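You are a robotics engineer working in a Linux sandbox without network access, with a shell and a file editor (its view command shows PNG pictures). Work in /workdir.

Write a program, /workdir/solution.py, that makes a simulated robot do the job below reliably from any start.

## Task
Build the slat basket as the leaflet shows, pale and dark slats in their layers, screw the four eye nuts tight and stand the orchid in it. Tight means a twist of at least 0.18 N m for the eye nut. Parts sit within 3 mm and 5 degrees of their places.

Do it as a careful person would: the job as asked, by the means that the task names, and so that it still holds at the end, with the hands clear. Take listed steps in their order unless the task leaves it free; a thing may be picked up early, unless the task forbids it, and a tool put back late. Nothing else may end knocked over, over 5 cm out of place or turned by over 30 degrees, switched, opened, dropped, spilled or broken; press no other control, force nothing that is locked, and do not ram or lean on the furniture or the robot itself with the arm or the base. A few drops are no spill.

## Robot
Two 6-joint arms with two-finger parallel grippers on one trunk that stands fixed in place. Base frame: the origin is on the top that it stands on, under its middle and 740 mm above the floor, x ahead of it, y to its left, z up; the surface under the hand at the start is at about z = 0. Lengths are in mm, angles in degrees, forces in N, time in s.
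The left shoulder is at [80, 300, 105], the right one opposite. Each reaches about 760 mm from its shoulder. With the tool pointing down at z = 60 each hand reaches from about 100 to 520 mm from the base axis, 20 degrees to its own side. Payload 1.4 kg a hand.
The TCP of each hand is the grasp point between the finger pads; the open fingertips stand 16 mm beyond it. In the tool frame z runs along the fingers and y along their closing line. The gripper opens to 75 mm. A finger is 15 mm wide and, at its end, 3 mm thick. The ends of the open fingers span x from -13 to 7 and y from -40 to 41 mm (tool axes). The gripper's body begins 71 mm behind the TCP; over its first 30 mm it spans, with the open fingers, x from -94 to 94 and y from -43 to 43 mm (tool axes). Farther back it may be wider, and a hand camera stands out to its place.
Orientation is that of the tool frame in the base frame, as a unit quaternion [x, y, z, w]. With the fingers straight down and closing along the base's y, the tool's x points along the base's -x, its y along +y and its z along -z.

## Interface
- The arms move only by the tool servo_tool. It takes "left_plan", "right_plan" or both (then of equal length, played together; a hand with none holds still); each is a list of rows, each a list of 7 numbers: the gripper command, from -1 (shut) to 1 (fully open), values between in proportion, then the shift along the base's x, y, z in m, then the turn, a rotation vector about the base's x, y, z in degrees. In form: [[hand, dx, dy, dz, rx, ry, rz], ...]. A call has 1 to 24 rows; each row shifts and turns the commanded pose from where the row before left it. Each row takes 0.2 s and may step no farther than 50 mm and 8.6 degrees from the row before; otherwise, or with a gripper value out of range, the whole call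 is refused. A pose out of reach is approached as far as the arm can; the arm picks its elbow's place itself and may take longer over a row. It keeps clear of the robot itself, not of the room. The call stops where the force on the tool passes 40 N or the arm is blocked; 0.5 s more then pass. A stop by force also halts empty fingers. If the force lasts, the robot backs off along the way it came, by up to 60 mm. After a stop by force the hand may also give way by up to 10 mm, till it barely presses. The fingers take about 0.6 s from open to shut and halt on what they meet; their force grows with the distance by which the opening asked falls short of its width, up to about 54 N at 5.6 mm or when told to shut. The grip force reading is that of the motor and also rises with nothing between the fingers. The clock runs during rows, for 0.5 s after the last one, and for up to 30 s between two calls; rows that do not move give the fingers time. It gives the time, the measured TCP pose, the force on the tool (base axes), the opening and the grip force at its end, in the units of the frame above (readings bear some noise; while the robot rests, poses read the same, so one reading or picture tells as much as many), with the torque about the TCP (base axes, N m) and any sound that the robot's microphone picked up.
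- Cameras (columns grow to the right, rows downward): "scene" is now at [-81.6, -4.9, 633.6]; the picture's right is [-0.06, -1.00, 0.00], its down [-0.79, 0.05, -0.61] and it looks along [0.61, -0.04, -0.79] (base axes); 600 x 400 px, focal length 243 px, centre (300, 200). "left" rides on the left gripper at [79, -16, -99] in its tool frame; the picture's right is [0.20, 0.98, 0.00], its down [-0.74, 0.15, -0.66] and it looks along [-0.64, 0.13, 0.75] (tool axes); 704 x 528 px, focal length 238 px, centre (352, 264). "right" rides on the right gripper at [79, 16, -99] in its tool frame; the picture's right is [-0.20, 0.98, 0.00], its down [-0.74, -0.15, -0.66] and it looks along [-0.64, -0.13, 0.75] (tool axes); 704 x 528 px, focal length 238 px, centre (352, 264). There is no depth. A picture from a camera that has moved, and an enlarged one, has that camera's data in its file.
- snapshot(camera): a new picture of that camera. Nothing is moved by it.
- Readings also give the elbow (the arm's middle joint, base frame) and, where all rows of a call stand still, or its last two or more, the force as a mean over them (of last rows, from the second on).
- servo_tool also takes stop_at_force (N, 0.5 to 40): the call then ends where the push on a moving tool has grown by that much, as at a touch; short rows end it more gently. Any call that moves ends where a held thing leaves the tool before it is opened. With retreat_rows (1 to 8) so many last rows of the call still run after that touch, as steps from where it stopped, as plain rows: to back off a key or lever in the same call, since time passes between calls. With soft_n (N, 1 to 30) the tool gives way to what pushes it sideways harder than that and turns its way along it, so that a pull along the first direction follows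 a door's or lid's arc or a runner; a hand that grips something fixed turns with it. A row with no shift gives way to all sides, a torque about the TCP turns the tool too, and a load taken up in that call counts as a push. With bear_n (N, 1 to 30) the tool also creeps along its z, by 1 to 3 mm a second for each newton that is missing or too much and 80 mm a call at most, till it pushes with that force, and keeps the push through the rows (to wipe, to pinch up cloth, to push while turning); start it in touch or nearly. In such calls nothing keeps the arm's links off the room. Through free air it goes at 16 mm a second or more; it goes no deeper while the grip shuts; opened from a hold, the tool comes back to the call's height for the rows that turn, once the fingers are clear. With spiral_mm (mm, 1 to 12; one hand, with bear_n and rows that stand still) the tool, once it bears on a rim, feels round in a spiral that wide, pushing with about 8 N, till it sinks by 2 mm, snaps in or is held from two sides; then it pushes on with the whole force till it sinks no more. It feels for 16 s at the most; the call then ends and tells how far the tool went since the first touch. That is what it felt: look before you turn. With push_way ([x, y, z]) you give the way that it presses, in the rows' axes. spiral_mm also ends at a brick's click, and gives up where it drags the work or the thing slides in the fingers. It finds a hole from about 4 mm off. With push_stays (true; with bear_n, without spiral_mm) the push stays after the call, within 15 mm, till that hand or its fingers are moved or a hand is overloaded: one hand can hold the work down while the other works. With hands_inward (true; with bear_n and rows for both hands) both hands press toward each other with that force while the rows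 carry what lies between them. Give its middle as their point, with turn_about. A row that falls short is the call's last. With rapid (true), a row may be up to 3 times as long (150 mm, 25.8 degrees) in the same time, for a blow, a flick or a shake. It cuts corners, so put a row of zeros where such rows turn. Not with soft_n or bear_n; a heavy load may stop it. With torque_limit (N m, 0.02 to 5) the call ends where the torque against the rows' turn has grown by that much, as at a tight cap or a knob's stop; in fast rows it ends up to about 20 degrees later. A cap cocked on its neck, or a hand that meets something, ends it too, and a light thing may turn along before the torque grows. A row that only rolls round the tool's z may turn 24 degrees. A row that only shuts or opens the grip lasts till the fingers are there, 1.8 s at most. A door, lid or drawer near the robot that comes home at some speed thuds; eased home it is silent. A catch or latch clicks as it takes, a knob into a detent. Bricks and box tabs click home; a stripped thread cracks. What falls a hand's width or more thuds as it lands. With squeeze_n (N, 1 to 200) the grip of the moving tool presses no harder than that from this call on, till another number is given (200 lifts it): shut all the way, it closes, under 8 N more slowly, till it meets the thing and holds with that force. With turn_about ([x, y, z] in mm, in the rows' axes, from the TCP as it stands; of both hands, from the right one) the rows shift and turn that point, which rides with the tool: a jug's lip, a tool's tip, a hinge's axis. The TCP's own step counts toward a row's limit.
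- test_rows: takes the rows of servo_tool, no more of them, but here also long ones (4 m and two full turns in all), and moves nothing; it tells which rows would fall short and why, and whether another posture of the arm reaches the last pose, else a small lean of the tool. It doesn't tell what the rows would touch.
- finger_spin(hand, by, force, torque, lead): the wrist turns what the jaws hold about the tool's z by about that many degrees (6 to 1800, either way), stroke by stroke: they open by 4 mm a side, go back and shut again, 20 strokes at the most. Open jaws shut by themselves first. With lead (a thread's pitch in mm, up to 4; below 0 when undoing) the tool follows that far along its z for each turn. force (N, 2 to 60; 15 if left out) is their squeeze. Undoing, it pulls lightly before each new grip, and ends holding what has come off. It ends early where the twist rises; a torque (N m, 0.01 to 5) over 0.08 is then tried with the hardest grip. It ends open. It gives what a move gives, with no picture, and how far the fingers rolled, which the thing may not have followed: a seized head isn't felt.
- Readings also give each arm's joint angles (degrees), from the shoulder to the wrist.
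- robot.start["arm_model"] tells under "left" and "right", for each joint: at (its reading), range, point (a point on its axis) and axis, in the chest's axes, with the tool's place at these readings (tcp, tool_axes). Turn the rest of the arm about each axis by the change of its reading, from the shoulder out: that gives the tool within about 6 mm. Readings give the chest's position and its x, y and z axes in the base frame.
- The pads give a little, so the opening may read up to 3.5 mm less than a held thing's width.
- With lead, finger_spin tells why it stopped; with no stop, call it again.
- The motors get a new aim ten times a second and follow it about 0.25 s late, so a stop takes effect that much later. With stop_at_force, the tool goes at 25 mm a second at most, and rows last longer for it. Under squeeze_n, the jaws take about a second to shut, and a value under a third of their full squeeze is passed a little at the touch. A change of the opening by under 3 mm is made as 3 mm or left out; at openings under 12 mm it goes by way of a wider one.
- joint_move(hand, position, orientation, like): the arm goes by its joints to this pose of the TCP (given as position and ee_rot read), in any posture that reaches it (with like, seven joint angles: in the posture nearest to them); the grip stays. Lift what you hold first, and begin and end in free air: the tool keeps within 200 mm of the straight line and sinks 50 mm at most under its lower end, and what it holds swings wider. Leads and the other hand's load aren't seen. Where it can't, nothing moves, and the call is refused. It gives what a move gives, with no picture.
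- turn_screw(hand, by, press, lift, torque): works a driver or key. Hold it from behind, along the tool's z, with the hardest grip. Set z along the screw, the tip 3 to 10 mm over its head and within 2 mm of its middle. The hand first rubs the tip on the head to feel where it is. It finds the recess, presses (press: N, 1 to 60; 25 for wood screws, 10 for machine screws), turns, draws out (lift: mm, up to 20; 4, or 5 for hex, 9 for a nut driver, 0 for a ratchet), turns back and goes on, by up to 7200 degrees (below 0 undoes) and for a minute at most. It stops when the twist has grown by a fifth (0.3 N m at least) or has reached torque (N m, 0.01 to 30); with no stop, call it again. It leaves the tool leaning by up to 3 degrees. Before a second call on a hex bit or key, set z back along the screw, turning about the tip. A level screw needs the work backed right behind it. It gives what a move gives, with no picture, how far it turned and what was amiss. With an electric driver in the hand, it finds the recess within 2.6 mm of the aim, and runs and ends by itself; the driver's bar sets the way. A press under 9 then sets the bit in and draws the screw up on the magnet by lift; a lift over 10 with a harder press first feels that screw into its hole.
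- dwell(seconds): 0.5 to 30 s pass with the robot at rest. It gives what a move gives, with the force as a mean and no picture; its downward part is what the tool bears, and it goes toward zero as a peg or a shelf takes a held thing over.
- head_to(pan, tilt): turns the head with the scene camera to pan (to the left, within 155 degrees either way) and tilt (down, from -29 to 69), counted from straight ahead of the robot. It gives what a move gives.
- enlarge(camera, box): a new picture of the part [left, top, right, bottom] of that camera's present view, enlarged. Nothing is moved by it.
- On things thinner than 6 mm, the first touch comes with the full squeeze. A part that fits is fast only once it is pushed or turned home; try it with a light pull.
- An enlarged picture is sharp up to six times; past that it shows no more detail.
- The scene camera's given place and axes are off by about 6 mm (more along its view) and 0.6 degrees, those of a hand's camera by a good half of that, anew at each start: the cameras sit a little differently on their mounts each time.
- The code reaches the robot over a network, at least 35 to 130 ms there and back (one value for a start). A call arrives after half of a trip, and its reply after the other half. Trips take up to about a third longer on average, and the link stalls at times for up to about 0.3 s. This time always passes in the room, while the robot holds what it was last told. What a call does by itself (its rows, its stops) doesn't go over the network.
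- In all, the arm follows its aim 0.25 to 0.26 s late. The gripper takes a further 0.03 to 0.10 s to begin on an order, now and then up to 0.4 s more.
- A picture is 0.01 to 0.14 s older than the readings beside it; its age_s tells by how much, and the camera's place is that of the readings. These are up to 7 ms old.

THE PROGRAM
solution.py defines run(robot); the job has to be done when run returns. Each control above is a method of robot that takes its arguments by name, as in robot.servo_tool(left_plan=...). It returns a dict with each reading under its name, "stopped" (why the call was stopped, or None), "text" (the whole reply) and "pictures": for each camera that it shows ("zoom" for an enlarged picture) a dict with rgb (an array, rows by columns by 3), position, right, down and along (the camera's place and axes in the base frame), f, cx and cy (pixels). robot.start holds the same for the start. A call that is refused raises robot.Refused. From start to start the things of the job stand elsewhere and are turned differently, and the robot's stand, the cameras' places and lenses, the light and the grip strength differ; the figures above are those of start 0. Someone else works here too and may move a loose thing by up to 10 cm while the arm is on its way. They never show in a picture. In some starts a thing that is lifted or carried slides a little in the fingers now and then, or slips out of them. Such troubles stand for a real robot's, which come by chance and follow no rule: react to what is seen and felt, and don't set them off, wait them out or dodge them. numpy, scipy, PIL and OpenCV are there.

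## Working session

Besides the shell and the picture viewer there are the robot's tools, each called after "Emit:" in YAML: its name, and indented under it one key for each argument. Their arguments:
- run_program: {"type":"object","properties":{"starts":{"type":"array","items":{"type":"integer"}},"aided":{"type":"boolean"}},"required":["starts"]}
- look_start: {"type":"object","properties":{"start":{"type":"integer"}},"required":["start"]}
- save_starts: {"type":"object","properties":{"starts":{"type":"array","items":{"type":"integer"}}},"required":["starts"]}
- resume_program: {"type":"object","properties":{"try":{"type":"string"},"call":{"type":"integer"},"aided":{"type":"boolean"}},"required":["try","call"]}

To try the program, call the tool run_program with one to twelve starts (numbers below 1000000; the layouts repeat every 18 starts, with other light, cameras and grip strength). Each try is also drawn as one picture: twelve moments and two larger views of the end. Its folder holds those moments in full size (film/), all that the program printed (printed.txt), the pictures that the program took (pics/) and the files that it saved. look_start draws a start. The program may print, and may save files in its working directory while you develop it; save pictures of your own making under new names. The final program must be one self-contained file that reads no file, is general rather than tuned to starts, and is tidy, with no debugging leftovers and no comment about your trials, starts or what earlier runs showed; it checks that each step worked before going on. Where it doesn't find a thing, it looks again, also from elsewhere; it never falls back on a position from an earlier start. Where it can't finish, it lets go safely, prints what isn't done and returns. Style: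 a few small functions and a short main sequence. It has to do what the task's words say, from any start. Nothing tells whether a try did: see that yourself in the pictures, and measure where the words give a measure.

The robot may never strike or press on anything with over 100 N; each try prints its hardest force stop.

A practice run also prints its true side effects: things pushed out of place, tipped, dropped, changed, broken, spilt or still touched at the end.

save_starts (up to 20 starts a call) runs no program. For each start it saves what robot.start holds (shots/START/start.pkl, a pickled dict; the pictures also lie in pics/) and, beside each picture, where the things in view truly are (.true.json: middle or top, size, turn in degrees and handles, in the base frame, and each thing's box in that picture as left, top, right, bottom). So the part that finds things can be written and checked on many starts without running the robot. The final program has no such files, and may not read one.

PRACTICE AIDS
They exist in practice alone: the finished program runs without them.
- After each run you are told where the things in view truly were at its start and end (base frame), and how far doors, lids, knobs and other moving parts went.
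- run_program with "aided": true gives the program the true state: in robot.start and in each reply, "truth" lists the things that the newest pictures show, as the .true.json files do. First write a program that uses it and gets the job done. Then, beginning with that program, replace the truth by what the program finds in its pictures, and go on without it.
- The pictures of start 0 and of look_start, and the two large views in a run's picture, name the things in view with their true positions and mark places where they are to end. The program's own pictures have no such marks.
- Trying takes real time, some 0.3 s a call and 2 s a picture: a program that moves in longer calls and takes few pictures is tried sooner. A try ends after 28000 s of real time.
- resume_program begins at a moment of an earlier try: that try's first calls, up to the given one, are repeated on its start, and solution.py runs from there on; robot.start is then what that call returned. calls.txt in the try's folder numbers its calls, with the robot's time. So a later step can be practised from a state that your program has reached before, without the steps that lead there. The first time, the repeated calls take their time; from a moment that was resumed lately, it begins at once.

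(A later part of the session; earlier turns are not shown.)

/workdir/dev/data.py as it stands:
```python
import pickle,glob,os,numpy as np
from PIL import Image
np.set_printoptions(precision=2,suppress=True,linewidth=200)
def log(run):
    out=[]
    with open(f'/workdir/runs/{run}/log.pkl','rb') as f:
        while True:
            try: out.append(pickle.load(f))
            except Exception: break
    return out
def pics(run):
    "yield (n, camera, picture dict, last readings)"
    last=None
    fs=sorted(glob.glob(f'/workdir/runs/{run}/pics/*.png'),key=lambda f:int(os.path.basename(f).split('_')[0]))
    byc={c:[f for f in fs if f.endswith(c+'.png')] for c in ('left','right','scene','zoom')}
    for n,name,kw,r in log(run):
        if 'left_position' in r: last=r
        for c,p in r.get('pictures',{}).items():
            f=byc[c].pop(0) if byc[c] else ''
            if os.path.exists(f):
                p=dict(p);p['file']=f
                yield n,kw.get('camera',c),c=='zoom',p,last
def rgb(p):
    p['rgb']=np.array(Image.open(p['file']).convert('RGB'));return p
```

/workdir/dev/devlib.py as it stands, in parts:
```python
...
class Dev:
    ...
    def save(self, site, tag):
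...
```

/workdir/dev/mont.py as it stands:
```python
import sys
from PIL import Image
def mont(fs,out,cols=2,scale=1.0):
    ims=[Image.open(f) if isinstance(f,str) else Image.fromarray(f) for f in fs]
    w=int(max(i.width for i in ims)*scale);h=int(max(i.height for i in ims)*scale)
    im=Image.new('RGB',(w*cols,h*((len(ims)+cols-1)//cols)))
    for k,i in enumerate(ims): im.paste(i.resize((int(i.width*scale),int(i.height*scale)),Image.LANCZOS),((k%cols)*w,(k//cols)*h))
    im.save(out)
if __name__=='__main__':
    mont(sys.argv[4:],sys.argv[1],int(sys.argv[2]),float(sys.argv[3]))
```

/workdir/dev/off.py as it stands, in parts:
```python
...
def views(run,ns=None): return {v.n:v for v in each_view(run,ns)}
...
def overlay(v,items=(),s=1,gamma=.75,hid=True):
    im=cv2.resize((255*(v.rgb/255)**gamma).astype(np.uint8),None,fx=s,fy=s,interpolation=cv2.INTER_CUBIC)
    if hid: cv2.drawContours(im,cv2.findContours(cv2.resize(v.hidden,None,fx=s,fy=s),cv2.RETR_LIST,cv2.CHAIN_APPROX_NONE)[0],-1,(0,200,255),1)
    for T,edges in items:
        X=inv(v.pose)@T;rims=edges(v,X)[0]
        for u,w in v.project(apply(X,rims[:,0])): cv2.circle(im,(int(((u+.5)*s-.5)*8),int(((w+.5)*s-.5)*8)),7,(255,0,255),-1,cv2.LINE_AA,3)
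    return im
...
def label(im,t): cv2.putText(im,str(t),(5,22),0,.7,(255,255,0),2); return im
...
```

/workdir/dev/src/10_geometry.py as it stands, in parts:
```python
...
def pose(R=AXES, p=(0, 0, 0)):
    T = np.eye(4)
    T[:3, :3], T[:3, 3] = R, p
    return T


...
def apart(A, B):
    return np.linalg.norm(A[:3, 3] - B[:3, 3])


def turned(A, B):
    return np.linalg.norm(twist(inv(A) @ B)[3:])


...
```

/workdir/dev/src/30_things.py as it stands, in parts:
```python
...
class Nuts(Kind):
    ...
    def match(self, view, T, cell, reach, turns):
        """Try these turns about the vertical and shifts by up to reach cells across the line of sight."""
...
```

```bash
cd /workdir/dev; cat src/82_nuts.py src/85_orchid.py src/90_main.py; cat off.py mk.py go.py s.sh ed.py; cat devlib.py
```

```text
# ---------------------------------------------------------------- the eye nuts

STROKE, PITCH, WIDE = 90.0, 1.0, 42.0  # degrees a stroke, mm a turn, and the opening that swings clear of the ring
RESISTS, TIGHT, AMPLY_TIGHT = 0.12, 0.32, 0.45  # N m beyond the reading of a free nut; the ring's edges slip at the last
FEELING = np.r_[np.zeros((1, 3)), circle(1.8, 0, 6), np.zeros((1, 3)), circle(3.4, 0, 10), circle(1.8, 0, 5), circle(5, 0, 14)]


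class RodTop(Spot):
    """A nut's place on top of a rod, about which the hand has to swing to and fro."""

    def __init__(self, T):
        super().__init__(UPRIGHT_NUT, shift(*T[:3, 3]) @ UPRIGHT_NUT.rest)

    def ways(self, site, arm, grip):
        for aside in (0, -10, 10, -20, 20):
            turn = level(0, 0, 0, (azimuth_of(arm, self.pose[:3, 3]) + aside + STROKE / 2) * DEG)
            end = self.pose @ turn @ grip.tool
            swing = [self.pose @ turn @ level(0, 0, -10, -angle * DEG) @ grip.tool for angle in range(0, 101, 20)]
            cost = abs(aside) / 30 + strain(min(arm.leeway(arm.ik(T)) for T in (*swing, shift(z=20) @ end)), 14, 2)
            if cost < np.inf:
                cost += strain(min(self.clearance(site, arm, T, WIDE) for T in swing), 12, 3)
                yield Way(cost, turn, shift(z=20) @ end, end)


def stand_nut(site, top):
    """Stand a lying nut up on a spot from where it can be taken to the top of this rod."""
    ideal = min(grip.cost + top.way(site, arm, grip).cost for grip in GRIPS[UPRIGHT_NUT] for arm in site.arms)
    spots = (spot for spot in free_spots(site, UPRIGHT_NUT, (-15, 15, -40, 40))
             if best_move(site, GRIPS[UPRIGHT_NUT], [onward(spot)], [top], ideal + 1.5))
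    move = fetch(site, NUT, list(itertools.islice(spots, 40)))
    put_down(site, move, move.target, move.give)


def feel_onto(site, arm, rod, turn):
    """Touch the rod's tip with the held nut here and there, till it sinks over the tip. Gives the nut's pose then."""
    def touch(aside):
        over = shift(*apply(sight_basket(site, arm), rod) + aside) @ UPRIGHT_NUT.rest @ turn @ inv(seat)
        arm.arrive(shift(z=6) @ over, 0.6, foot, 5)
        arm.straight(shift(z=-10) @ over, 1.5)
        say("  touch0", apply(arm.where(), foot) - apply(over, foot), arm.value("contact_force"))  #DBG
        arm.follow([arm.ik(over @ seat @ level(0, 0, -11, angle * DEG) @ inv(seat)) for angle in (4, -4, 0)], 10)
        say("  touch", aside, apply(arm.where(), foot) - apply(over, foot), arm.value("contact_force"))  #DBG
        return apply(arm.where(), foot)[0, 2]

    seat = arm.held[1]
    foot = apply(seat, [[0, 0, NUT_FOOT]])
    on_tip = touch(apply(turn, [0, 5.5, 0]))
    for aside in FEELING:
        arm.straight(shift(z=14) @ arm.where(), 4.0)
        if 2.6 < on_tip - touch(apply(turn, aside)) < 5:
            return shift(*(arm.where() @ seat)[:3, 3]) @ turn
    arm.straight(shift(z=25) @ arm.where(), 4.0)
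    raise Mishap("an eye nut would not go onto its rod")


class Wrench:
    """A hand that turns a nut clockwise by strokes. angle is the hand's within a stroke, total the nut's."""

    def __init__(self, arm, grip, start):
        self.arm, self.grip, self.start = arm, grip, start
        self.angle = self.total = 0.0
        self.quarters, self.idle, self.seated = 0, [], False

    def tool(self, angle, press=0.0):
        return self.start @ level(0, 0, -PITCH * self.total / 360 - press, -angle * DEG) @ self.grip.tool

    def swing(self, angle, press=0.0, **options):
        angles = np.linspace(self.angle, angle, int(abs(angle - self.angle) / 7.5) + 2)[1:]
        self.angle = angle
        joints = [self.arm.motor_joints(self.arm.ik(self.tool(each, press))) for each in angles]
        return self.arm.play(joints + joints[-1:], **options)

    def reached(self):
        """The angle that the hand has really got to."""
        return -heading(inv(self.start) @ self.arm.where() @ inv(self.grip.tool)) / DEG

    def twist(self):
        return self.arm.value("ft_torque")[2] - np.median(self.idle or [0.07])

    def tighten(self):
        """Go on by small steps to the stroke's end, or till the nut is tight. Tells whether it is."""
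        on_edges, twists = self.quarters % 2, [0.0, 0.0, 0.0]
        while np.mean(twists[-3:]) < (TIGHT if on_edges else AMPLY_TIGHT) and self.angle < STROKE + 8:
            self.swing(self.angle + 5)
            twists.append(self.twist())
            say("   step", self.angle, self.reached(), self.twist(), self.arm.value("contact_force"), self.arm.value("ft_torque"), float(self.arm.value("width")), self.arm.reply.get("sound"))  #DBG
            if on_edges and self.arm.value("width") < 25.8 and max(twists) > 2 * RESISTS:
                return True
        return np.mean(twists[-3:]) >= TIGHT

    def stroke(self):
        """Turn the nut as far as the hand goes; the first stroke presses it into the thread. Tells whether it is tight."""
        begin, stop = self.angle, self.swing(STROKE, 4.0 * (self.quarters == 0), torque_limit=2 * RESISTS)
        say("  stroke", self.quarters, begin, self.reached(), self.arm.where()[:3, 3] - self.tool(self.reached())[:3, 3], self.arm.value("contact_force"), self.arm.value("ft_torque"), float(self.arm.value("width")), bool(stop))  #DBG
        self.seated = bool(stop) or self.twist() > RESISTS
        if stop:
            self.angle = self.reached()
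        if not self.seated:
            self.idle.append(self.arm.value("ft_torque")[2])
        tight = self.seated and self.tighten()
        self.angle = self.reached()
        self.total += self.angle - begin
        return tight

    def regrip(self):
        """Let go, swing a quarter turn back and take hold again, by turns on the ring's edges and on its faces.

        A nut that resists has lagged behind the fingers."""
        self.arm.set_jaws(WIDE, rows=1)
        self.swing(self.angle - STROKE - 5 * self.seated)
        self.arm.aim = between(self.arm.aim, self.arm.read(), 0.4)
        self.quarters += 1
        if abs(self.arm.set_jaws(0.0, rows=1) - (5.4, 27.0)[self.quarters % 2]) > 3:
            raise Mishap("the hand lost its hold on an eye nut")

    def nut(self):
        return self.tool(self.angle) @ inv(self.grip.tool) @ level(0, 0, 0, self.quarters * np.pi / 2)


def fit_nut(site, rod):
    top = RodTop(site.jig @ shift(*rod))
    if not any(thing.kind is UPRIGHT_NUT for thing in site.things):
        stand_nut(site, top)
    move = fetch(site, UPRIGHT_NUT, [top])
    arm = move.arm
    travel(site, arm, arm.ik(move.give.top))
    wrench = Wrench(arm, move.grip, feel_onto(site, arm, rod, move.give.turn))
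    arm.held = None
    while not wrench.stroke():
        if wrench.quarters > 40:
            raise Mishap("an eye nut does not come tight")
        wrench.regrip()
    say(" tight", wrench.total, wrench.twist())  #DBG
    site.built.append((UPRIGHT_NUT, inv(site.jig) @ wrench.nut()))
    arm.aim = arm.read()
    let_go(arm, WIDE, shift(z=35) @ wrench.tool(wrench.angle))


# ---------------------------------------------------------------- the orchid

def stand_orchid(site):
    def tool(height):
        return basket @ shift(z=FLOOR_TOP + height) @ way.turn @ inv(arm.held[1])

    move = fetch(site, ORCHID, [Spot(ORCHID, site.jig @ shift(z=FLOOR_TOP), rise=145, slant=0)])
    arm, way = move.arm, move.give
    travel(site, arm, arm.ik(way.top))
    basket, foot = sight_basket(site, arm), apply(arm.held[1], [[0, 0, 0]])
    arm.straight(tool(25), 8.0)
    basket = sight_basket(site, arm)
    arm.arrive(tool(4), 0.8, foot, 5)
    arm.straight(tool(-2), 1.5)
    say(" orchid", apply(inv(basket) @ arm.where(), foot), arm.value("contact_force"))  #DBG
    site.built.append((ORCHID, shift(z=FLOOR_TOP)))
    let_go(arm, OPEN, tool(10) @ shift(z=-75))


# ---------------------------------------------------------------- the job

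def get_bearings(site):
    for arm in site.arms:
        rise(site, arm)
    for arm in site.arms:
        park(site, site.other(arm))
        find_jig(site, arm)
        calibrate(site, arm)
    survey(site)


def back_off(site, arm):
    """Go straight up, with a thing in the hand till that is above the rods."""
    arm.aim, T = arm.read(), arm.where()
    lowest = apply(T @ arm.held[1], corners(arm.held[0].box))[:, 2].min() if arm.held else T[2, 3] - TIP
    over_jig = site.jig is not None and apart(T, shift(z=T[2, 3]) @ site.jig) < 170
    rise_by = (ROD_TOP + 45 if over_jig else 50) - lowest
    if rise_by > 0:
        arm.straight(shift(z=rise_by) @ T, 5.0)


def recover(site):
    """Back off, put back what a hand still holds, and look over the bench anew."""
    for arm in site.arms:
        if arm.held and abs(arm.set_jaws(0.0) - site.move.grip.width) > 3:
            arm.held = None
        back_off(site, arm)
        if arm.held:
            put_down(site, site.move, site.move.source, site.move.take)
        arm.set_jaws(OPEN)
    survey(site, site.dice.uniform(-10, 10))


def attempt(site, step, *args):
    """Do a step, and where it goes wrong, set things right and do it again."""
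    for tried in range(5):
        try:
            if tried:
                recover(site)
            return step(site, *args)
        except (Mishap, site.robot.Refused) as mishap:
            trouble = mishap
            print(f"Trouble: {trouble}")
            say("TROUBLE", trouble, traceback.format_exc()); DEV.save(site, "trouble")  #DBG
    raise Mishap(trouble)


def add_slat(site, kind, place):
    make_room(site)
    lay_slat(site, kind, place)


def job():
    return [("look over the bench", get_bearings),
            *((f"lay slat {k + 1}", add_slat, *slat) for k, slat in enumerate(slat_places())),
            *((f"screw on eye nut {k + 1}", fit_nut, rod) for k, rod in enumerate(RODS)),
            ("stand the orchid in the basket", stand_orchid)]


def work(site, steps):
    try:
        while steps:
            attempt(site, *steps[0][1:])
            say("DONE", steps[0][0]); DEV.save(site, str(20 - len(steps)))  #DBG
            steps.pop(0)
    except Mishap as mishap:
        print(f"Gave up, as {mishap}. Not done: " + "; ".join(step[0] for step in steps))
    for arm in site.arms:
        park(site, arm)


def run(robot):
    robot = DEV.wrap(robot)  #DBG
    work(Site(robot), job())
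"""offline helpers"""
import sys; sys.path.insert(0,'/workdir/dev')
import mk, glob, json, time
from PIL import Image
exec(mk.lib())
from data import log, pics
from mont import mont
def R(run): return run if '_' in str(run) else os.path.basename(glob.glob(f'/workdir/runs/{int(run):03d}_*')[0])
def state(run,tag):
    fs=sorted(glob.glob(f'/workdir/runs/{run}/state_{tag}_*.pkl'),key=lambda f:int(f.split('_')[-1][:-4]))
    return DEV.load(None,fs[-1])
def each_view(run,ns=None):
    L=log(run);notes={n:kw for n,name,kw,r in L if name=='note:view'}
    for n,c,z,p,r in pics(run):
        if n in notes and (ns is None or n in ns):
            k=notes[n];p['rgb']=np.array(Image.open(p['file']).convert('RGB'));v=View(p,k['pose'],k['tint']);v.n=n;v.tool=k['tool'];v.hand=k['hand'];v.width=k['width']
            for hull in hand_hulls(k['width']): v.hide(apply(k['tool'],hull),k['margin'])
            yield v
def views(run,ns=None): return {v.n:v for v in each_view(run,ns)}
def survey_views(run):
    K=[kw for n,name,kw,r in log(run) if name in ('note:views','note:survey')];H={n:h for k in K for n,h in zip(k['ns'],k['hidden'])}
    for v in each_view(run,H):
        v.hidden=np.unpackbits(H[v.n]).reshape(v.hidden.shape);yield v
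def truth(i):
    T={}
    for f in glob.glob(f'/workdir/shots/{i%18}/pics/*.true.json'):
        for t in json.load(open(f))['things']: T[(t['name'],tuple(t['centre']))]=t
    return list(T.values())
def overlay(v,items=(),s=1,gamma=.75,hid=True):
    im=cv2.resize((255*(v.rgb/255)**gamma).astype(np.uint8),None,fx=s,fy=s,interpolation=cv2.INTER_CUBIC)
    if hid: cv2.drawContours(im,cv2.findContours(cv2.resize(v.hidden,None,fx=s,fy=s),cv2.RETR_LIST,cv2.CHAIN_APPROX_NONE)[0],-1,(0,200,255),1)
    for T,edges in items:
        X=inv(v.pose)@T;rims=edges(v,X)[0]
        for u,w in v.project(apply(X,rims[:,0])): cv2.circle(im,(int(((u+.5)*s-.5)*8),int(((w+.5)*s-.5)*8)),7,(255,0,255),-1,cv2.LINE_AA,3)
    return im
def mapimg(site,s=2):
    im=np.zeros(MAP_SIZE+(3,),np.uint8);im[site.seen>0]=(130,130,130);im[site.bare>0]=(100,120,100);im[site.bare>.3*site.seen]=(70,110,80);im[site.room[0]<0]=(200,60,60);im[site.room[1]<0]=(230,130,60)
    out=(site.walls-MAP[...,:2]@WALL_WAYS.T).min(-1)<0;im[out]=im[out]//2+np.array([0,0,100],np.uint8)
    im=cv2.resize(im,None,fx=s,fy=s,interpolation=cv2.INTER_NEAREST)
    col={'pale slat':(255,255,0),'dark slat':(255,120,0),'eye nut':(0,255,255),'orchid':(255,0,255)}
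    def box(T,b,c): cv2.polylines(im,[cv2.convexHull((((apply(T,corners(b))[:,:2]-MAP_CORNER)/CELL+.5)*s)[:,::-1].astype(np.int32))],True,c,1)
    for t in site.things: box(t.pose,t.kind.box,col[t.kind.name])
    box(site.jig,JIG_BOXES[0],(255,255,255))
    return np.ascontiguousarray(im[::-1,::-1])
def compare(site,i):
    out=[]
    for t in truth(i):
        c=[x for x in site.things if x.kind.name in t['name']]
        if not c: out.append(('MISS',t['name']));continue
        x=min(c,key=lambda x:np.linalg.norm(apply(x.pose,x.kind.box[:3])[:2]-t['centre'][:2]));out.append(np.linalg.norm(apply(x.pose,x.kind.box[:3])[:2]-t['centre'][:2]).round(1).item())
    return out
def drawnut(v,T,s=1,im=None):
    im=overlay(v,s=s) if im is None else im;ring=circle(1,0,48)[:,[0,2,1]]
    for P in (ring*14,ring*8,circle(9,-15,40),circle(9,-25,40)):
        cv2.polylines(im,[((v.spots(apply(T,P))+.5)*s*8-4).astype(np.int32)],True,(255,0,255),1,cv2.LINE_AA,3)
    return im
def state_before(run,n):
    fs=[f for f in glob.glob(f'/workdir/runs/{run}/state_*.pkl') if int(f.split('_')[-1][:-4])<=n]
    return DEV.load(None,max(fs,key=lambda f:int(f.split('_')[-1][:-4])))
def label(im,t): cv2.putText(im,str(t),(5,22),0,.7,(255,255,0),2); return im
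import re
def said(run):
    for l in open(f'/workdir/runs/{run}/say.txt'):
        m=re.match(r'\[(\d+) \S+ \S+\] (.*)',l)
        if m: yield int(m[1]),m[2]
def nums(s): return [float(x) for x in re.findall(r'-?\d+\.?\d*(?:e-?\d+)?',s)]
def vec(s): return [np.array(nums(x)) for x in re.findall(r'\[([^\[\]]*)\]',s)]
def carries(run):
    "per held slat: kind, nominal seat, measured seat, call of measure, [(call of sight, jig twist, basket twist)], probes, target"
    out=[];cur=None
    for n,l in said(run):
        if l.startswith('move'):
            mv=l;cur=None
        if l.startswith(' held') and 'slat' in mv and mv.endswith('True'):
            xz=vec(mv)[2]
            tilt=nums(mv.split(']')[-1])[0]
            g=min(GRIPS[SLATS[PALE]],key=lambda g:np.abs(g.tool[[0,2],3]-xz).sum()+.01*g.cost)
            cur=dict(kind=SLATS[PALE if 'pale' in mv else DARK],nominal=inv(g.tool),n=n,sights=[],probes=[],target=vec(mv)[1],hand=mv.split()[3],share=nums(l)[0])
            cur['seat']=cur['nominal']@(nudge(vec(l)[0]*[1,1,1,DEG,DEG,DEG]) if cur['share']>.4 else np.eye(4));out.append(cur)
        if cur and l.startswith(' sight'): cur['sights'].append((n,*[v*[1,1,1,DEG,DEG,DEG] for v in vec(l)]))
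        if cur and l.startswith(' probe'): cur['probes'].append((n,vec(l)[0],nums(l.split(']')[1])[0]))
        if l.startswith((' down','TROUBLE')): cur=None
    return out
"""mk.py [main.py | --final | --lib]: build solution.py"""
import sys,glob,re,os
here=os.path.dirname(os.path.abspath(__file__))
def source(with_main=True):
    return ''.join(open(f).read() for f in sorted(glob.glob(here+'/src/*.py')) if with_main or 'main' not in f)
def lib(): return source(False)+open(here+'/devlib.py').read()
if __name__=='__main__':
    a=sys.argv[1] if len(sys.argv)>1 else ''
    if a=='--final': s=''.join(l for l in source().splitlines(True) if not l.rstrip().endswith('#DBG'))
    else: s=source()+open(here+'/devlib.py').read()+(open(a).read() if a else '')
    compile(s,'solution.py','exec');open('/workdir/solution.py','w').write(s);print(len(s.splitlines()),'lines')
"""go.py STATE CALL < body : dev build that resumes from a saved state"""
import sys,glob,textwrap,mk,os
st=glob.glob(sys.argv[1]);assert len(st)==1,st;st=os.path.abspath(st[0]);n=int(sys.argv[2]) if len(sys.argv)>2 else int(st.split('_')[-1][:-4])
s=mk.source()+open(mk.here+'/devlib.py').read()+f'''
def run(robot):
    robot = DEV.wrap(robot); DEV.n = {n}; site = DEV.load(robot, {st!r}); L, R = site.arms
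    try:
{textwrap.indent(sys.stdin.read(),8*' ')}
    except Exception:
        say(traceback.format_exc()); print(traceback.format_exc()[-400:])
'''
compile(s,'solution.py','exec');open('/workdir/solution.py','w').write(s);print('resume at',n)
#!/bin/bash
# s.sh RUN [pattern to drop]
cut -c1-${W:-200} /workdir/runs/$(printf %03d $((10#$1)))_start${S:-*}/say.txt | grep -Ev "${2:-arrive|settle| sight|stroke.*False}"
def sub(f,a,b):
    f='/workdir/dev/'+f; s=open(f).read(); assert s.count(a)==1,(f,a,s.count(a)); open(f,'w').write(s.replace(a,b))
def span(f,a,b,new):
    "replace from the start of a to the start of b (or the end)"
    f='/workdir/dev/'+f; s=open(f).read(); assert s.count(a)==1,(f,a,s.count(a)); i=s.index(a); j=s.index(b,i+1) if b else len(s); open(f,'w').write(s[:i]+new+s[j:])


import pickle, time as _time, os, traceback
np.set_printoptions(precision=2, suppress=True, linewidth=200)
class Dev:
    """development recorder"""
    n = 0; pics = 0; t = 0.0; f = None
    def wrap(self, robot):
        self._r = robot; self.start = robot.start; self.Refused = robot.Refused
        self.f = open('log.pkl', 'wb'); self.put('start', {}, robot.start); self.out = open('say.txt', 'w'); self.t0 = _time.time()
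        return self
    def put(self, name, kw, r):
        d = {k: v for k, v in r.items() if k != 'pictures'}
        d['pictures'] = {c: {k: v for k, v in p.items() if k != 'rgb'} for c, p in r.get('pictures', {}).items()}
        self.t = r.get('time', self.t)
        if self.f: pickle.dump((self.n, name, kw, d), self.f); self.f.flush()
    def view(self, arm, view):
        view.n = self.n
        self.put('note:view', dict(hand=arm.hand, pose=view.pose, tool=arm.where(), tint=arm.tint, width=float(arm.value('width')), margin=arm.mask_margin), {})
    def note(self, name, **kw): self.put('note:' + name, kw, {})
    def tips(self, arm, bright, found):
        im = np.repeat(np.clip(bright, 0, 255)[..., None], 3, 2).astype(np.uint8)
        for p in found: cv2.circle(im, tuple(np.round(p).astype(int).tolist()), 2, (0, 0, 255), -1)
        cv2.imwrite(f'tips_{arm.hand}.jpg', im)
    def keep(self, name, views): self.note(name, ns=[v.n for v in views], hidden=[np.packbits(v.hidden) for v in views])
    def save(self, site, tag):
        nm = lambda k: 'upright' if k is UPRIGHT_NUT else k.name
        def thing(t): return (nm(t.kind), t.pose, t.score, t.failures)
        d = {k: v for k, v in site.__dict__.items() if k not in ('arms', 'calibration', 'things', 'built', 'dice', 'move', 'robot')}
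        d['things'] = [thing(t) for t in site.things]; d['built'] = [(nm(k), T) for k, T in site.built]
        d['arms'] = [{k: (v if k != 'held' or v is None else (nm(v[0]), v[1])) for k, v in a.__dict__.items() if k != 'robot'} for a in site.arms]
        for a in d['arms']: a['reply'] = {k: v for k, v in a['reply'].items() if k != 'pictures'}; a['picture'] = dict(a['picture'], rgb=a['picture']['rgb'].shape)
        d['jig'] = site.jig; d['sights'] = [(a.hand, *r) for a, *r in site.calibration.sights]
        import gzip; pickle.dump(d, gzip.open(f'state_{tag}_{self.n}.pkl', 'wb', 1)); say('saved', tag, self.n)
    def load(self, robot, path):
        import gzip; d = pickle.load(gzip.open(path, 'rb')); kinds = {k.name: k for k in (*SLATS.values(), NUT, ORCHID)}; kinds['upright'] = UPRIGHT_NUT
        site = Site.__new__(Site); site.arms = []; site.robot = robot; site.move = None
        for a in d.pop('arms'):
            arm = Arm.__new__(Arm); arm.__dict__.update(a); arm.robot = robot; arm.picture['rgb'] = np.zeros(arm.picture['rgb'], np.uint8); site.arms.append(arm)
            if arm.held: arm.held = (kinds[arm.held[0]], arm.held[1])
        by = {a.hand: a for a in site.arms}
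        site.calibration = Calibration(site.arms); site.calibration.jig = d.pop('jig'); site.calibration.sights = [(by[h], *r) for h, *r in d.pop('sights')]
        site.things = []
        for k, T, s, f in d.pop('things'): site.things.append(Thing(kinds[k], T, s)); site.things[-1].failures = f
        site.built = [(kinds[k], T) for k, T in d.pop('built')]; site.dice = np.random.default_rng(1); site.__dict__.update(d)
        return site
    def __getattr__(self, name):
        if name.startswith('_') or name == 'out': raise AttributeError(name)
        fn = getattr(self._r, name)
        def call(**kw):
            self.n += 1
            r = fn(**kw); self.put(name, kw, r); return r
        return call
DEV = Dev()
def say(*a):
    s = ' '.join(str(round(float(x), 2)) if isinstance(x, (float, np.floating)) else str(x) for x in a)
    if hasattr(DEV, 'out'): print(f'[{DEV.n} {DEV.t:.0f}s {_time.time() - DEV.t0:.0f}r]', s, file=DEV.out, flush=True)
    else: print(s)
```

```bash
cd /workdir/dev; cat > /tmp/a.py <<'E'
import sys; sys.path.insert(0,'/workdir/dev')
from off import *
for s in range(19,25):
    run=f'032_start{s}';L=log(run);sent={};out=[]
    rd=lambda r,h: pose(Rot.from_quat(r[h+'_ee_rot']).as_matrix(),r[h+'_position'])
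    for n,name,kw,r in L:
        if name=='start':
            sent={h:rd(r,h) for h in SIDE};continue
        if name!='servo_tool': continue
        for h in SIDE:
            if h+'_plan' in kw:
                T=sent[h]
                for row in kw[h+'_plan']:
                    T=pose(Rot.from_rotvec(np.array(row[4:])*DEG).as_matrix()@T[:3,:3],T[:3,3]+1000*np.array(row[1:4]))
                short=[k for k in r if 'reach' in k or 'short' in k]
                d=apart(T,rd(r,h));a=turned(T,rd(r,h))/DEG
                if r['stopped'] or short: 
                    out.append((n,h,round(d,1),round(a,1),r['stopped'],short));T=rd(r,h)
                elif d>9 or a>4: out.append((n,h,round(d,1),round(a,1)))
                sent[h]=T
    print(run,len(out));print(' ',[o for o in out if not (len(o)>4 and o[4] and 'torque' in o[4])][:25])
E
python3 /tmp/a.py | cut -c1-1800
```

```text
032_start19 88
  [(200, 'right', np.float64(14.8), np.float64(1.4)), (204, 'right', np.float64(15.3), np.float64(1.5)), (210, 'right', np.float64(13.0), np.float64(1.4)), (214, 'right', np.float64(13.0), np.float64(1.4)), (218, 'right', np.float64(12.1), np.float64(1.3)), (222, 'right', np.float64(13.1), np.float64(1.3)), (380, 'left', np.float64(23.3), np.float64(4.8)), (381, 'left', np.float64(36.9), np.float64(7.3)), (382, 'left', np.float64(49.5), np.float64(9.6)), (383, 'left', np.float64(49.5), np.float64(9.6)), (384, 'left', np.float64(10.8), np.float64(2.1)), (385, 'left', np.float64(10.7), np.float64(2.1)), (509, 'left', np.float64(10.6), np.float64(1.2)), (513, 'left', np.float64(10.5), np.float64(1.0)), (635, 'right', np.float64(9.6), np.float64(1.7)), (732, 'right', np.float64(2.4), np.float64(4.1)), (733, 'right', np.float64(2.5), np.float64(4.5)), (734, 'right', np.float64(2.5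), np.float64(4.8)), (735, 'right', np.float64(2.3), np.float64(4.8)), (747, 'right', np.float64(9.0), np.float64(1.3)), (774, 'right', np.float64(11.1), np.float64(1.4)), (775, 'right', np.float64(11.9), np.float64(2.0)), (883, 'right', np.float64(1.5), np.float64(4.1)), (884, 'right', np.float64(1.6), np.float64(4.3)), (885, 'right', np.float64(1.6), np.float64(4.9))]
032_start20 30
  [(132, 'right', np.float64(55.5), np.float64(8.8), None, ['right hand out of reach, approached as far as the arm can']), (134, 'right', np.float64(21.1), np.float64(2.2), None, ['right hand out of reach, approached as far as the arm can']), (136, 'right', np.float64(9.6), np.float64(1.2)), (144, 'right', np.float64(9.5), np.float64(1.2)), (168, 'right', np.float64(16.8), np.float64(1.4), None, ['right hand out of reach, approached as far as the arm can']), (210, 'right', np.float64(23.6), np.float64(3.6), None, ['right hand out of reach, approached as far as the arm can']), (301, 'right', np.float64(32.5), np.float64(9.3), None, ['right hand out of reach, approached as far as the arm can']), (305, 'right', np.float64(9.5), np.float64(2.7), None, ['right hand out of reach, approached as far as the arm can']), (313, 'right', np.float64(17.2), np.float64(3.2)), (315, 'right', np.float64(19.5), np.float64(4.3)), (321, 'right', np.float64(10.7), np.float64(2.3)), (323, 'right', np.float64(22.2), np.float64(5.2)), (503, 'right', np.float64(9.3), np.float64(1.1)), (540, 'right', np.float64(9.2), np.float64(1.5)), (545, 'right', np.float64(9.6), np.float64(1.1)), (550, 'right', np.float64(9.1), np.float64(0.9)), (951, 'right', np.float64(14.0), np.float64(2.0), None, ['right hand out of reach, approached as far as the arm can']), (957, 'right', np.float64(9.5), np.float64(1.2)), (1001, 'right', np.float64(10.5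), np.float64(0.9)), (1177, 'left', np.float64(32.4), np.float64(5.1), None, ['left hand out of reach, approached as far as the arm can']), (1179, 'left', np.float64(3.7), np.float64(0.7), None, ['left hand out of reach, approached as far as the arm can']), (1232, 'right', np.float64(21.4), np.float64(5.5), None, ['right hand out of reach, approached as far as the arm ca
032_start21 12
  [(379, 'right', np.float64(10.4), np.float64(1.0)), (390, 'right', np.float64(10.9), np.float64(1.0)), (394, 'right', np.float64(9.5), np.float64(1.0)), (412, 'right', np.float64(9.8), np.float64(1.0)), (416, 'right', np.float64(10.3), np.float64(1.2)), (447, 'left', np.float64(65.4), np.float64(6.6), None, ['left hand out of reach, approached as far as the arm can']), (531, 'left', np.float64(70.2), np.float64(6.6), None, ['left hand out of reach, approached as far as the arm can']), (615, 'left', np.float64(66.7), np.float64(6.6), None, ['left hand out of reach, approached as far as the arm can']), (699, 'left', np.float64(63.3), np.float64(6.1), None, ['left hand out of reach, approached as far as the arm can']), (703, 'left', np.float64(1.5), np.float64(0.6), None, ['left hand out of reach, approached as far as the arm can']), (783, 'left', np.float64(65.5), np.float64(6.1), None, ['left hand out of reach, approached as far as the arm can']), (807, 'left', np.float64(67.1), np.float64(4.0), None, ['left hand out of reach, approached as far as the arm can'])]
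032_start22 66
  [(153, 'right', np.float64(9.3), np.float64(0.4)), (286, 'right', np.float64(10.7), np.float64(1.3)), (291, 'right', np.float64(10.7), np.float64(1.5)), (295, 'right', np.float64(11.0), np.float64(1.5)), (300, 'right', np.float64(11.6), np.float64(1.1)), (305, 'right', np.float64(11.0), np.float64(1.4)), (471, 'right', np.float64(12.5), np.float64(1.3)), (475, 'right', np.float64(13.1), np.float64(1.4)), (480, 'right', np.float64(12.3), np.float64(1.4)), (484, 'right', np.float64(12.0), np.float64(1.4)), (488, 'right', np.float64(11.8), np.float64(1.4)), (492, 'right', np.float64(11.8), np.float64(1.2)), (553, 'right', np.float64(18.2), np.float64(7.2), None, ['right hand out of reach, approached as far as the arm can']), (556, 'right', np.float64(11.1), np.float64(0.8)), (557, 'right', np.float64(33.1), np.float64(6.1), None, ['right hand out of reach, approached as far as the arm can']), (558, 'right', np.float64(23.5), np.float64(6.1), None, ['right hand out of reach, approached as far as the arm can']), (559, 'right', np.float64(39.8), np.float64(6.1), None, ['right hand out of reach, approached as far as the arm can']), (560, 'right', np.float64(33.8), np.float64(5.5)), (561, 'right', np.float64(67.5), np.float64(10.9)), (562, 'right', np.float64(67.5), np.float64(10.9)), (563, 'right', np.float64(64.1), np.float64(11.1)), (564, 'right', np.float64(64.5), np.float64(11.0)), (565, 'right', np.float64(66.8), np.float64(11.3)), (567, 'right', np.float64(72.9), np.float64(13.6), None, ['right hand out of reach, approached as far as the arm can']), (647, 'right', np.float64(8.0), np.float64(0.9), None, ['right hand out of reach, approached as far as the arm can'])]
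032_start23 244
  [(183, 'right', np.float64(12.8), np.float64(0.9), None, ['right hand out of reach, approached as far as the arm can']), (186, 'right', np.float64(17.5), np.float64(0.5), None, ['right hand out of reach, approached as far as the arm can']), (187, 'right', np.float64(27.3), np.float64(0.4), None, ['right hand out of reach, approached as far as the arm can']), (188, 'right', np.float64(27.3), np.float64(0.4), None, ['right hand out of reach, approached as far as the arm can']), (193, 'right', np.float64(29.3), np.float64(0.2), None, ['right hand out of reach, approached as far as the arm can']), (196, 'right', np.float64(12.1), np.float64(2.2)), (198, 'right', np.float64(13.4), np.float64(2.4)), (203, 'right', np.float64(12.0), np.float64(1.0)), (208, 'right', np.float64(14.3), np.float64(1.5)), (212, 'right', np.float64(13.8), np.float64(1.4)), (217, 'right', np.float64(12.2), np.float64(1.1)), (221, 'right', np.float64(12.3), np.float64(1.1)), (225, 'right', np.float64(12.9), np.float64(1.3)), (229, 'right', np.float64(13.0), np.float64(1.2)), (233, 'right', np.float64(13.0), np.float64(1.3)), (237, 'right', np.float64(14.4), np.float64(1.7)), (244, 'right', np.float64(13.2), np.float64(1.4)), (248, 'right', np.float64(13.2), np.float64(1.4)), (253, 'right', np.float64(12.6), np.float64(1.4)), (257, 'right', np.float64(13.0), np.float64(1.8)), (269, 'left', np.float64(16.9), np.float64(1.3), None, ['left hand out of reach, approached as far as the arm can']), (273, 'left', np.float64(18.1), np.float64(1.1), None, ['left hand out of reach, approached as far as the arm can']), (274, 'left', np.float64(16.4), np.float64(0.8), None, ['left hand out of reach, approached as far as the arm can']), (275, 'left', np.float64(31.8), np.float64(0.8), None, ['left hand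 out of reac
032_start24 170
  [(157, 'right', np.float64(8.4), np.float64(0.4), None, ['right hand out of reach, approached as far as the arm can']), (160, 'right', np.float64(20.9), np.float64(0.8), None, ['right hand out of reach, approached as far as the arm can']), (161, 'right', np.float64(22.3), np.float64(0.6), None, ['right hand out of reach, approached as far as the arm can']), (162, 'right', np.float64(22.3), np.float64(0.6), None, ['right hand out of reach, approached as far as the arm can']), (163, 'right', np.float64(40.3), np.float64(0.6), None, ['right hand out of reach, approached as far as the arm can']), (164, 'right', np.float64(34.0), np.float64(0.5)), (165, 'right', np.float64(65.7), np.float64(1.0)), (166, 'right', np.float64(65.7), np.float64(1.0)), (167, 'right', np.float64(63.5), np.float64(0.8)), (168, 'right', np.float64(63.5), np.float64(0.8)), (169, 'right', np.float64(66.8), np.float64(1.0)), (171, 'right', np.float64(65.1), np.float64(0.9)), (173, 'right', np.float64(66.7), np.float64(1.0)), (175, 'right', np.float64(66.9), np.float64(1.0)), (177, 'right', np.float64(66.0), np.float64(1.0)), (179, 'right', np.float64(67.7), np.float64(1.0)), (181, 'right', np.float64(65.2), np.float64(1.0)), (183, 'right', np.float64(66.6), np.float64(1.2)), (185, 'right', np.float64(65.5), np.float64(1.2)), (187, 'right', np.float64(62.8), np.float64(1.0)), (189, 'right', np.float64(67.4), np.float64(1.1)), (192, 'right', np.float64(67.3), np.float64(1.1)), (193, 'right', np.float64(64.1), np.float64(1.2)), (223, 'right', np.float64(64.3), np.float64(1.3)), (225, 'right', np.float64(60.3), np.float64(0.9))]
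```

```bash
cd /workdir/dev; for s in 19 20 21 22 23 24; do echo == $s; grep -E "DONE|TROUBLE" ../runs/032_start$s/say.txt | cut -c1-110 | tail -12; done
```

```text
== 19
[490 1030s 1016r] DONE lay slat 10
[530 1120s 1081r] DONE lay slat 11
[553 1189s 1153r] DONE lay slat 12
[576 1248s 1207r] DONE lay slat 13
[599 1310s 1272r] DONE lay slat 14
[737 1613s 1546r] DONE screw on eye nut 1
[887 1945s 1867r] DONE screw on eye nut 2
[1169 2528s 2475r] TROUBLE an eye nut would not go onto its rod Traceback (most recent call last):
[1257 2689s 2629r] TROUBLE no eye nut can be gripped Traceback (most recent call last):
[1337 2844s 2761r] TROUBLE no eye nut can be gripped Traceback (most recent call last):
[1417 3001s 2894r] TROUBLE no eye nut can be gripped Traceback (most recent call last):
[1497 3159s 3032r] TROUBLE no eye nut can be gripped Traceback (most recent call last):
== 20
[1019 1889s 1682r] DONE lay slat 5
[1041 1941s 1729r] DONE lay slat 6
[1081 2021s 1780r] DONE lay slat 7
[1106 2079s 1823r] DONE lay slat 8
[1127 2129s 1865r] DONE lay slat 9
[1153 2188s 1909r] DONE lay slat 10
[1175 2229s 1936r] DONE lay slat 11
[1200 2264s 1967r] TROUBLE no pale slat could be fetched Traceback (most recent call last):
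[1295 2400s 2080r] TROUBLE no pale slat could be fetched Traceback (most recent call last):
[1380 2524s 2191r] TROUBLE no pale slat could be fetched Traceback (most recent call last):
[1475 2666s 2306r] TROUBLE no pale slat could be fetched Traceback (most recent call last):
[1560 2793s 2416r] TROUBLE no pale slat could be fetched Traceback (most recent call last):
== 21
[248 468s 481r] DONE lay slat 5
[269 520s 528r] DONE lay slat 6
[290 563s 562r] DONE lay slat 7
[311 623s 634r] DONE lay slat 8
[333 678s 688r] DONE lay slat 9
[360 746s 754r] DONE lay slat 10
[445 911s 911r] DONE lay slat 11
[470 961s 967r] TROUBLE no pale slat could be fetched Traceback (most recent call last):
[554 1107s 1116r] TROUBLE no pale slat could be fetched Traceback (most recent call last):
[638 1253s 1272r] TROUBLE no pale slat could be fetched Traceback (most recent call last):
[722 1399s 1436r] TROUBLE no pale slat could be fetched Traceback (most recent call last):
[806 1544s 1564r] TROUBLE no pale slat could be fetched Traceback (most recent call last):
== 22
[336 681s 709r] DONE lay slat 7
[361 753s 778r] DONE lay slat 8
[395 839s 857r] DONE lay slat 9
[432 928s 937r] DONE lay slat 10
[500 1073s 1065r] DONE lay slat 11
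[527 1146s 1135r] DONE lay slat 12
[550 1206s 1193r] DONE lay slat 13
[586 1283s 1271r] TROUBLE no dark slat could be fetched Traceback (most recent call last):
[671 1427s 1426r] TROUBLE no dark slat could be fetched Traceback (most recent call last):
[756 1565s 1544r] TROUBLE no dark slat could be fetched Traceback (most recent call last):
[852 1740s 1686r] TROUBLE no dark slat could be fetched Traceback (most recent call last):
[937 1879s 1820r] TROUBLE no dark slat could be fetched Traceback (most recent call last):
== 23
[139 198s 221r] DONE look over the bench
[160 251s 278r] DONE lay slat 1
[181 308s 338r] DONE lay slat 2
[265 472s 464r] DONE lay slat 3
[300 541s 531r] TROUBLE no pale slat could be fetched Traceback (most recent call last):
[396 730s 746r] TROUBLE no pale slat could be fetched Traceback (most recent call last):
[546 1046s 1039r] TROUBLE a slat would not go onto the rods Traceback (most recent call last):
[650 1254s 1232r] TROUBLE no pale slat could be fetched Traceback (most recent call last):
[746 1444s 1425r] TROUBLE no pale slat could be fetched Traceback (most recent call last):
== 24
[139 194s 230r] DONE look over the bench
[190 301s 327r] TROUBLE no pale slat could be fetched Traceback (most recent call last):
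[284 466s 490r] TROUBLE no pale slat could be fetched Traceback (most recent call last):
[378 626s 650r] TROUBLE no pale slat could be fetched Traceback (most recent call last):
[472 784s 816r] TROUBLE no pale slat could be fetched Traceback (most recent call last):
[566 942s 966r] TROUBLE no pale slat could be fetched Traceback (most recent call last):
```

```bash
cd /workdir/dev; cat > /tmp/a.py <<'E'
import sys; sys.path.insert(0,'/workdir/dev')
from off import *
rd=lambda r,h: pose(Rot.from_quat(r[h+'_ee_rot']).as_matrix(),r[h+'_position'])
for run,ns in (('032_start24',range(156,172)),('032_start19',range(378,387))):
  prev=None
  for n,name,kw,r in log(run):
    if name=='servo_tool' and n in ns:
        h=[k[:-5] for k in kw if k.endswith('_plan')][0];rows=np.array(kw[h+'_plan'])
        t=r['text'];extra=[l for l in t.split('\n') if not re.match(r'(time|left_|right_|chest|head)',l)]
        print(n,h,len(rows),'sum',(rows[:,1:4].sum(0)*1000).round(1),'moved',None if prev is None else (np.array(r[h+'_position'])-prev[h+'_position']).round(1),'F',r[h+'_contact_force'],' | '.join(extra)[:230])
    if name=='servo_tool': prev=r
E
python3 /tmp/a.py | cut -c1-400
```

```text
156 right 3 sum [0. 0. 0.] moved [-0.3 -0.7  1.2] F [0.5, 0.3, -1.1] right joints allow a turn about the tool's z of: [150.0, -90.0]
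157 right 23 sum [-37.4 384.4 -18.3] moved [-34.2 387.7 -10.5] F [-0.9, -1.8, -2.1] right hand out of reach, approached as far as the arm can: row 22 (row 22: the arm would meet the robot's body; short by 9.0 mm and 0.0 degrees) | right joints allow a turn about the tool's z of: [0.0, -100.0]
159 right 3 sum [0. 0. 0.] moved [ 0.3 -0.4 -0.2] F [0.5, 0.0, 0.3] right joints allow a turn about the tool's z of: [0.0, -100.0]
160 right 6 sum [  2.4   6.5 -22.1] moved [ 0.9  1.6 -1.7] F [1.0, -1.6, 1.2] right hand out of reach, approached as far as the arm can: row 1 (row 1: the arm would meet the robot's body; short by 5.0 mm and 0.0 degrees) | right joints allow a turn about the tool's z of: [0.0, -100.0]
161 right 6 sum [ -2.1   2.4 -22.1] moved [0.  0.1 0. ] F [1.0, -0.9, 1.2] right hand out of reach, approached as far as the arm can: row 1 (row 1: the arm would meet the robot's body; short by 8.0 mm and 1.0 degrees) | right joints allow a turn about the tool's z of: [0.0, -100.0]
162 right 6 sum [ -2.1   2.3 -22.1] moved [ 0.  -0.1  0. ] F [-0.2, -0.4, 1.0] right hand out of reach, approached as far as the arm can: row 1 (row 1: the arm would meet the robot's body; short by 7.0 mm and 1.0 degrees) | right joints allow a turn about the tool's z of: [0.0, -100.0]
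163 right 12 sum [ -1.6   4.5 -40. ] moved [-0.1  0.   0. ] F [1.2, -0.3, 0.9] right hand out of reach, approached as far as the arm can: row 2 (row 2: the arm would meet the robot's body; short by 4.0 mm and 0.0 degrees) | right joints allow a turn about the tool's z of: [0.0, -100.0]
164 right 19 sum [ -1.3   3.8 -33.9] moved [ 0.   0.  -0.1] F [0.4, -0.1, 1.2] right joints allow a turn about the tool's z of: [0.0, -100.0]
165 right 19 sum [ -1.4   3.9 -33.9] moved [ 0.4  0.4 -2.5] F [0.1, -0.2, 0.8] right joints allow a turn about the tool's z of: [0.0, -100.0]
166 right 3 sum [0. 0. 0.] moved [0. 0. 0.] F [0.6, -0.4, 0.5] right joints allow a turn about the tool's z of: [0.0, -100.0]
167 right 8 sum [-1.2 -4.9 39.8] moved [-1.6 -3.4 37.8] F [-0.2, 0.3, -2.2] right joints allow a turn about the tool's z of: [160.0, -100.0]
168 right 3 sum [0. 0. 0.] moved [-0.1  0.2  0. ] F [0.1, -0.1, -1.2] right joints allow a turn about the tool's z of: [150.0, -100.0]
169 right 17 sum [ 65.9 202.    1.8] moved [ 65.3 200.8   5. ] F [-0.3, -0.1, 0.8] right joints allow a turn about the tool's z of: [70.0, -170.0]
171 right 6 sum [ 0.4  0.2 -0.8] moved [ 1.1 -0.5 -2.6] F [-0.1, -0.4, 0.0] right joints allow a turn about the tool's z of: [70.0, -170.0]
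378 left 3 sum [0. 0. 0.] moved [ 0.2 -1.4 -1.8] F [1.5, 0.5, 0.7] left joints allow a turn about the tool's z of: [40.0, -190.0]
379 left 8 sum [  3.2  18.4 -24.5] moved [  3.9  18.5 -21.6] F [1.4, -0.2, 0.3] left joints allow a turn about the tool's z of: [40.0, -200.0]
380 left 6 sum [  0.   -4.1 -18.3] moved [14.5 -3.7 -4.9] F [2.4, 0.7, 1.9] left joints allow a turn about the tool's z of: [40.0, -200.0] | the left forearm leant on something, up to 7 N
381 left 11 sum [-12.   -0.7 -11.6] moved [-3.7 -1.8 -0.8] F [-0.3, -0.2, 3.8] left joints allow a turn about the tool's z of: [40.0, -200.0] | the left forearm leant on something, up to 7 N
382 left 9 sum [ -9.    0.7 -11. ] moved [-1.1 -0.3 -1.2] F [-0.2, 0.8, 4.0] left joints allow a turn about the tool's z of: [40.0, -200.0] | the left forearm leant on something, up to 9 N
383 left 3 sum [0. 0. 0.] moved [ 0.  -0.1  0. ] F [-0.8, -0.2, 4.0] left joints allow a turn about the tool's z of: [40.0, -200.0] | the left forearm leant on something, up to 9 N
384 left 8 sum [-0.6  8.6 39. ] moved [-28.5   8.6  11. ] F [-2.3, -0.4, 0.4] left joints allow a turn about the tool's z of: [40.0, -200.0] | the left forearm leant on something, up to 9 N
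385 left 3 sum [0. 0. 0.] moved [-0.2  0.   0. ] F [-2.8, -0.4, 0.5] left joints allow a turn about the tool's z of: [40.0, -200.0]
386 left 14 sum [-59.1 111.2  -1.5] moved [-62.9 111.2 -14.2] F [2.6, -0.3, -0.7] left joints allow a turn about the tool's z of: [30.0, -210.0] | the left forearm leant on something, up to 7 N
```

```bash
cd /workdir/dev; cat > /tmp/a.py <<'E'
import sys; sys.path.insert(0,'/workdir/dev')
from off import *
ims=[]
for s,ns in ((23,(194,200,460,468)),(20,(504,510)),(21,(193,371)),(22,(279,443,459)),(19,(193,))):
    run=f'032_start{s}'
    V=views(run,ns)
    for n in ns:
        if n in V: ims.append(label(cv2.resize(overlay(V[n]),(528,396)),f'{s}/{n}'))
        else: print('no',s,n)
import inspect;print(inspect.getsource(mont))
Image.fromarray(np.vstack([np.hstack(ims[i:i+3]) for i in range(0,12,3)])).save('/tmp/m.jpg',quality=88)
E
python3 /tmp/a.py; ls ../runs | tr '\n' ' ' | cut -c1-1500; ls st
```

```text
def mont(fs,out,cols=2,scale=1.0):
    ims=[Image.open(f) if isinstance(f,str) else Image.fromarray(f) for f in fs]
    w=int(max(i.width for i in ims)*scale);h=int(max(i.height for i in ims)*scale)
    im=Image.new('RGB',(w*cols,h*((len(ims)+cols-1)//cols)))
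    for k,i in enumerate(ims): im.paste(i.resize((int(i.width*scale),int(i.height*scale)),Image.LANCZOS),((k%cols)*w,(k//cols)*h))
    im.save(out)

002_start1 003_start0 004_start2 005_start0 006_start0 006_start18 006_start7 007_start0 008_start0 009_start0 010_start0 011_start2 011_start4 011_start7 012_start0 012_start13 012_start2 012_start4 012_start7 012_start8 013_start1 013_start10 013_start11 013_start12 013_start14 013_start15 013_start16 013_start17 013_start3 013_start5 013_start6 013_start9 014_start0 015_start0 016_start0 017_start0 018_start0 019_start0 020_start0 021_start0 022_start0 023_start0 024_start0 025_start0 026_start0 027_start0 028_start0 029_start0 030_start0 031_start0 032_start19 032_start20 032_start21 032_start22 032_start23 032_start24 033_start19 
above_486.pkl
nuts3_915.pkl
over_504.pkl
seated_596.pkl
stack0_462.pkl
state_start0_0.pkl
state_start7_0.pkl
stroke_589.pkl
```

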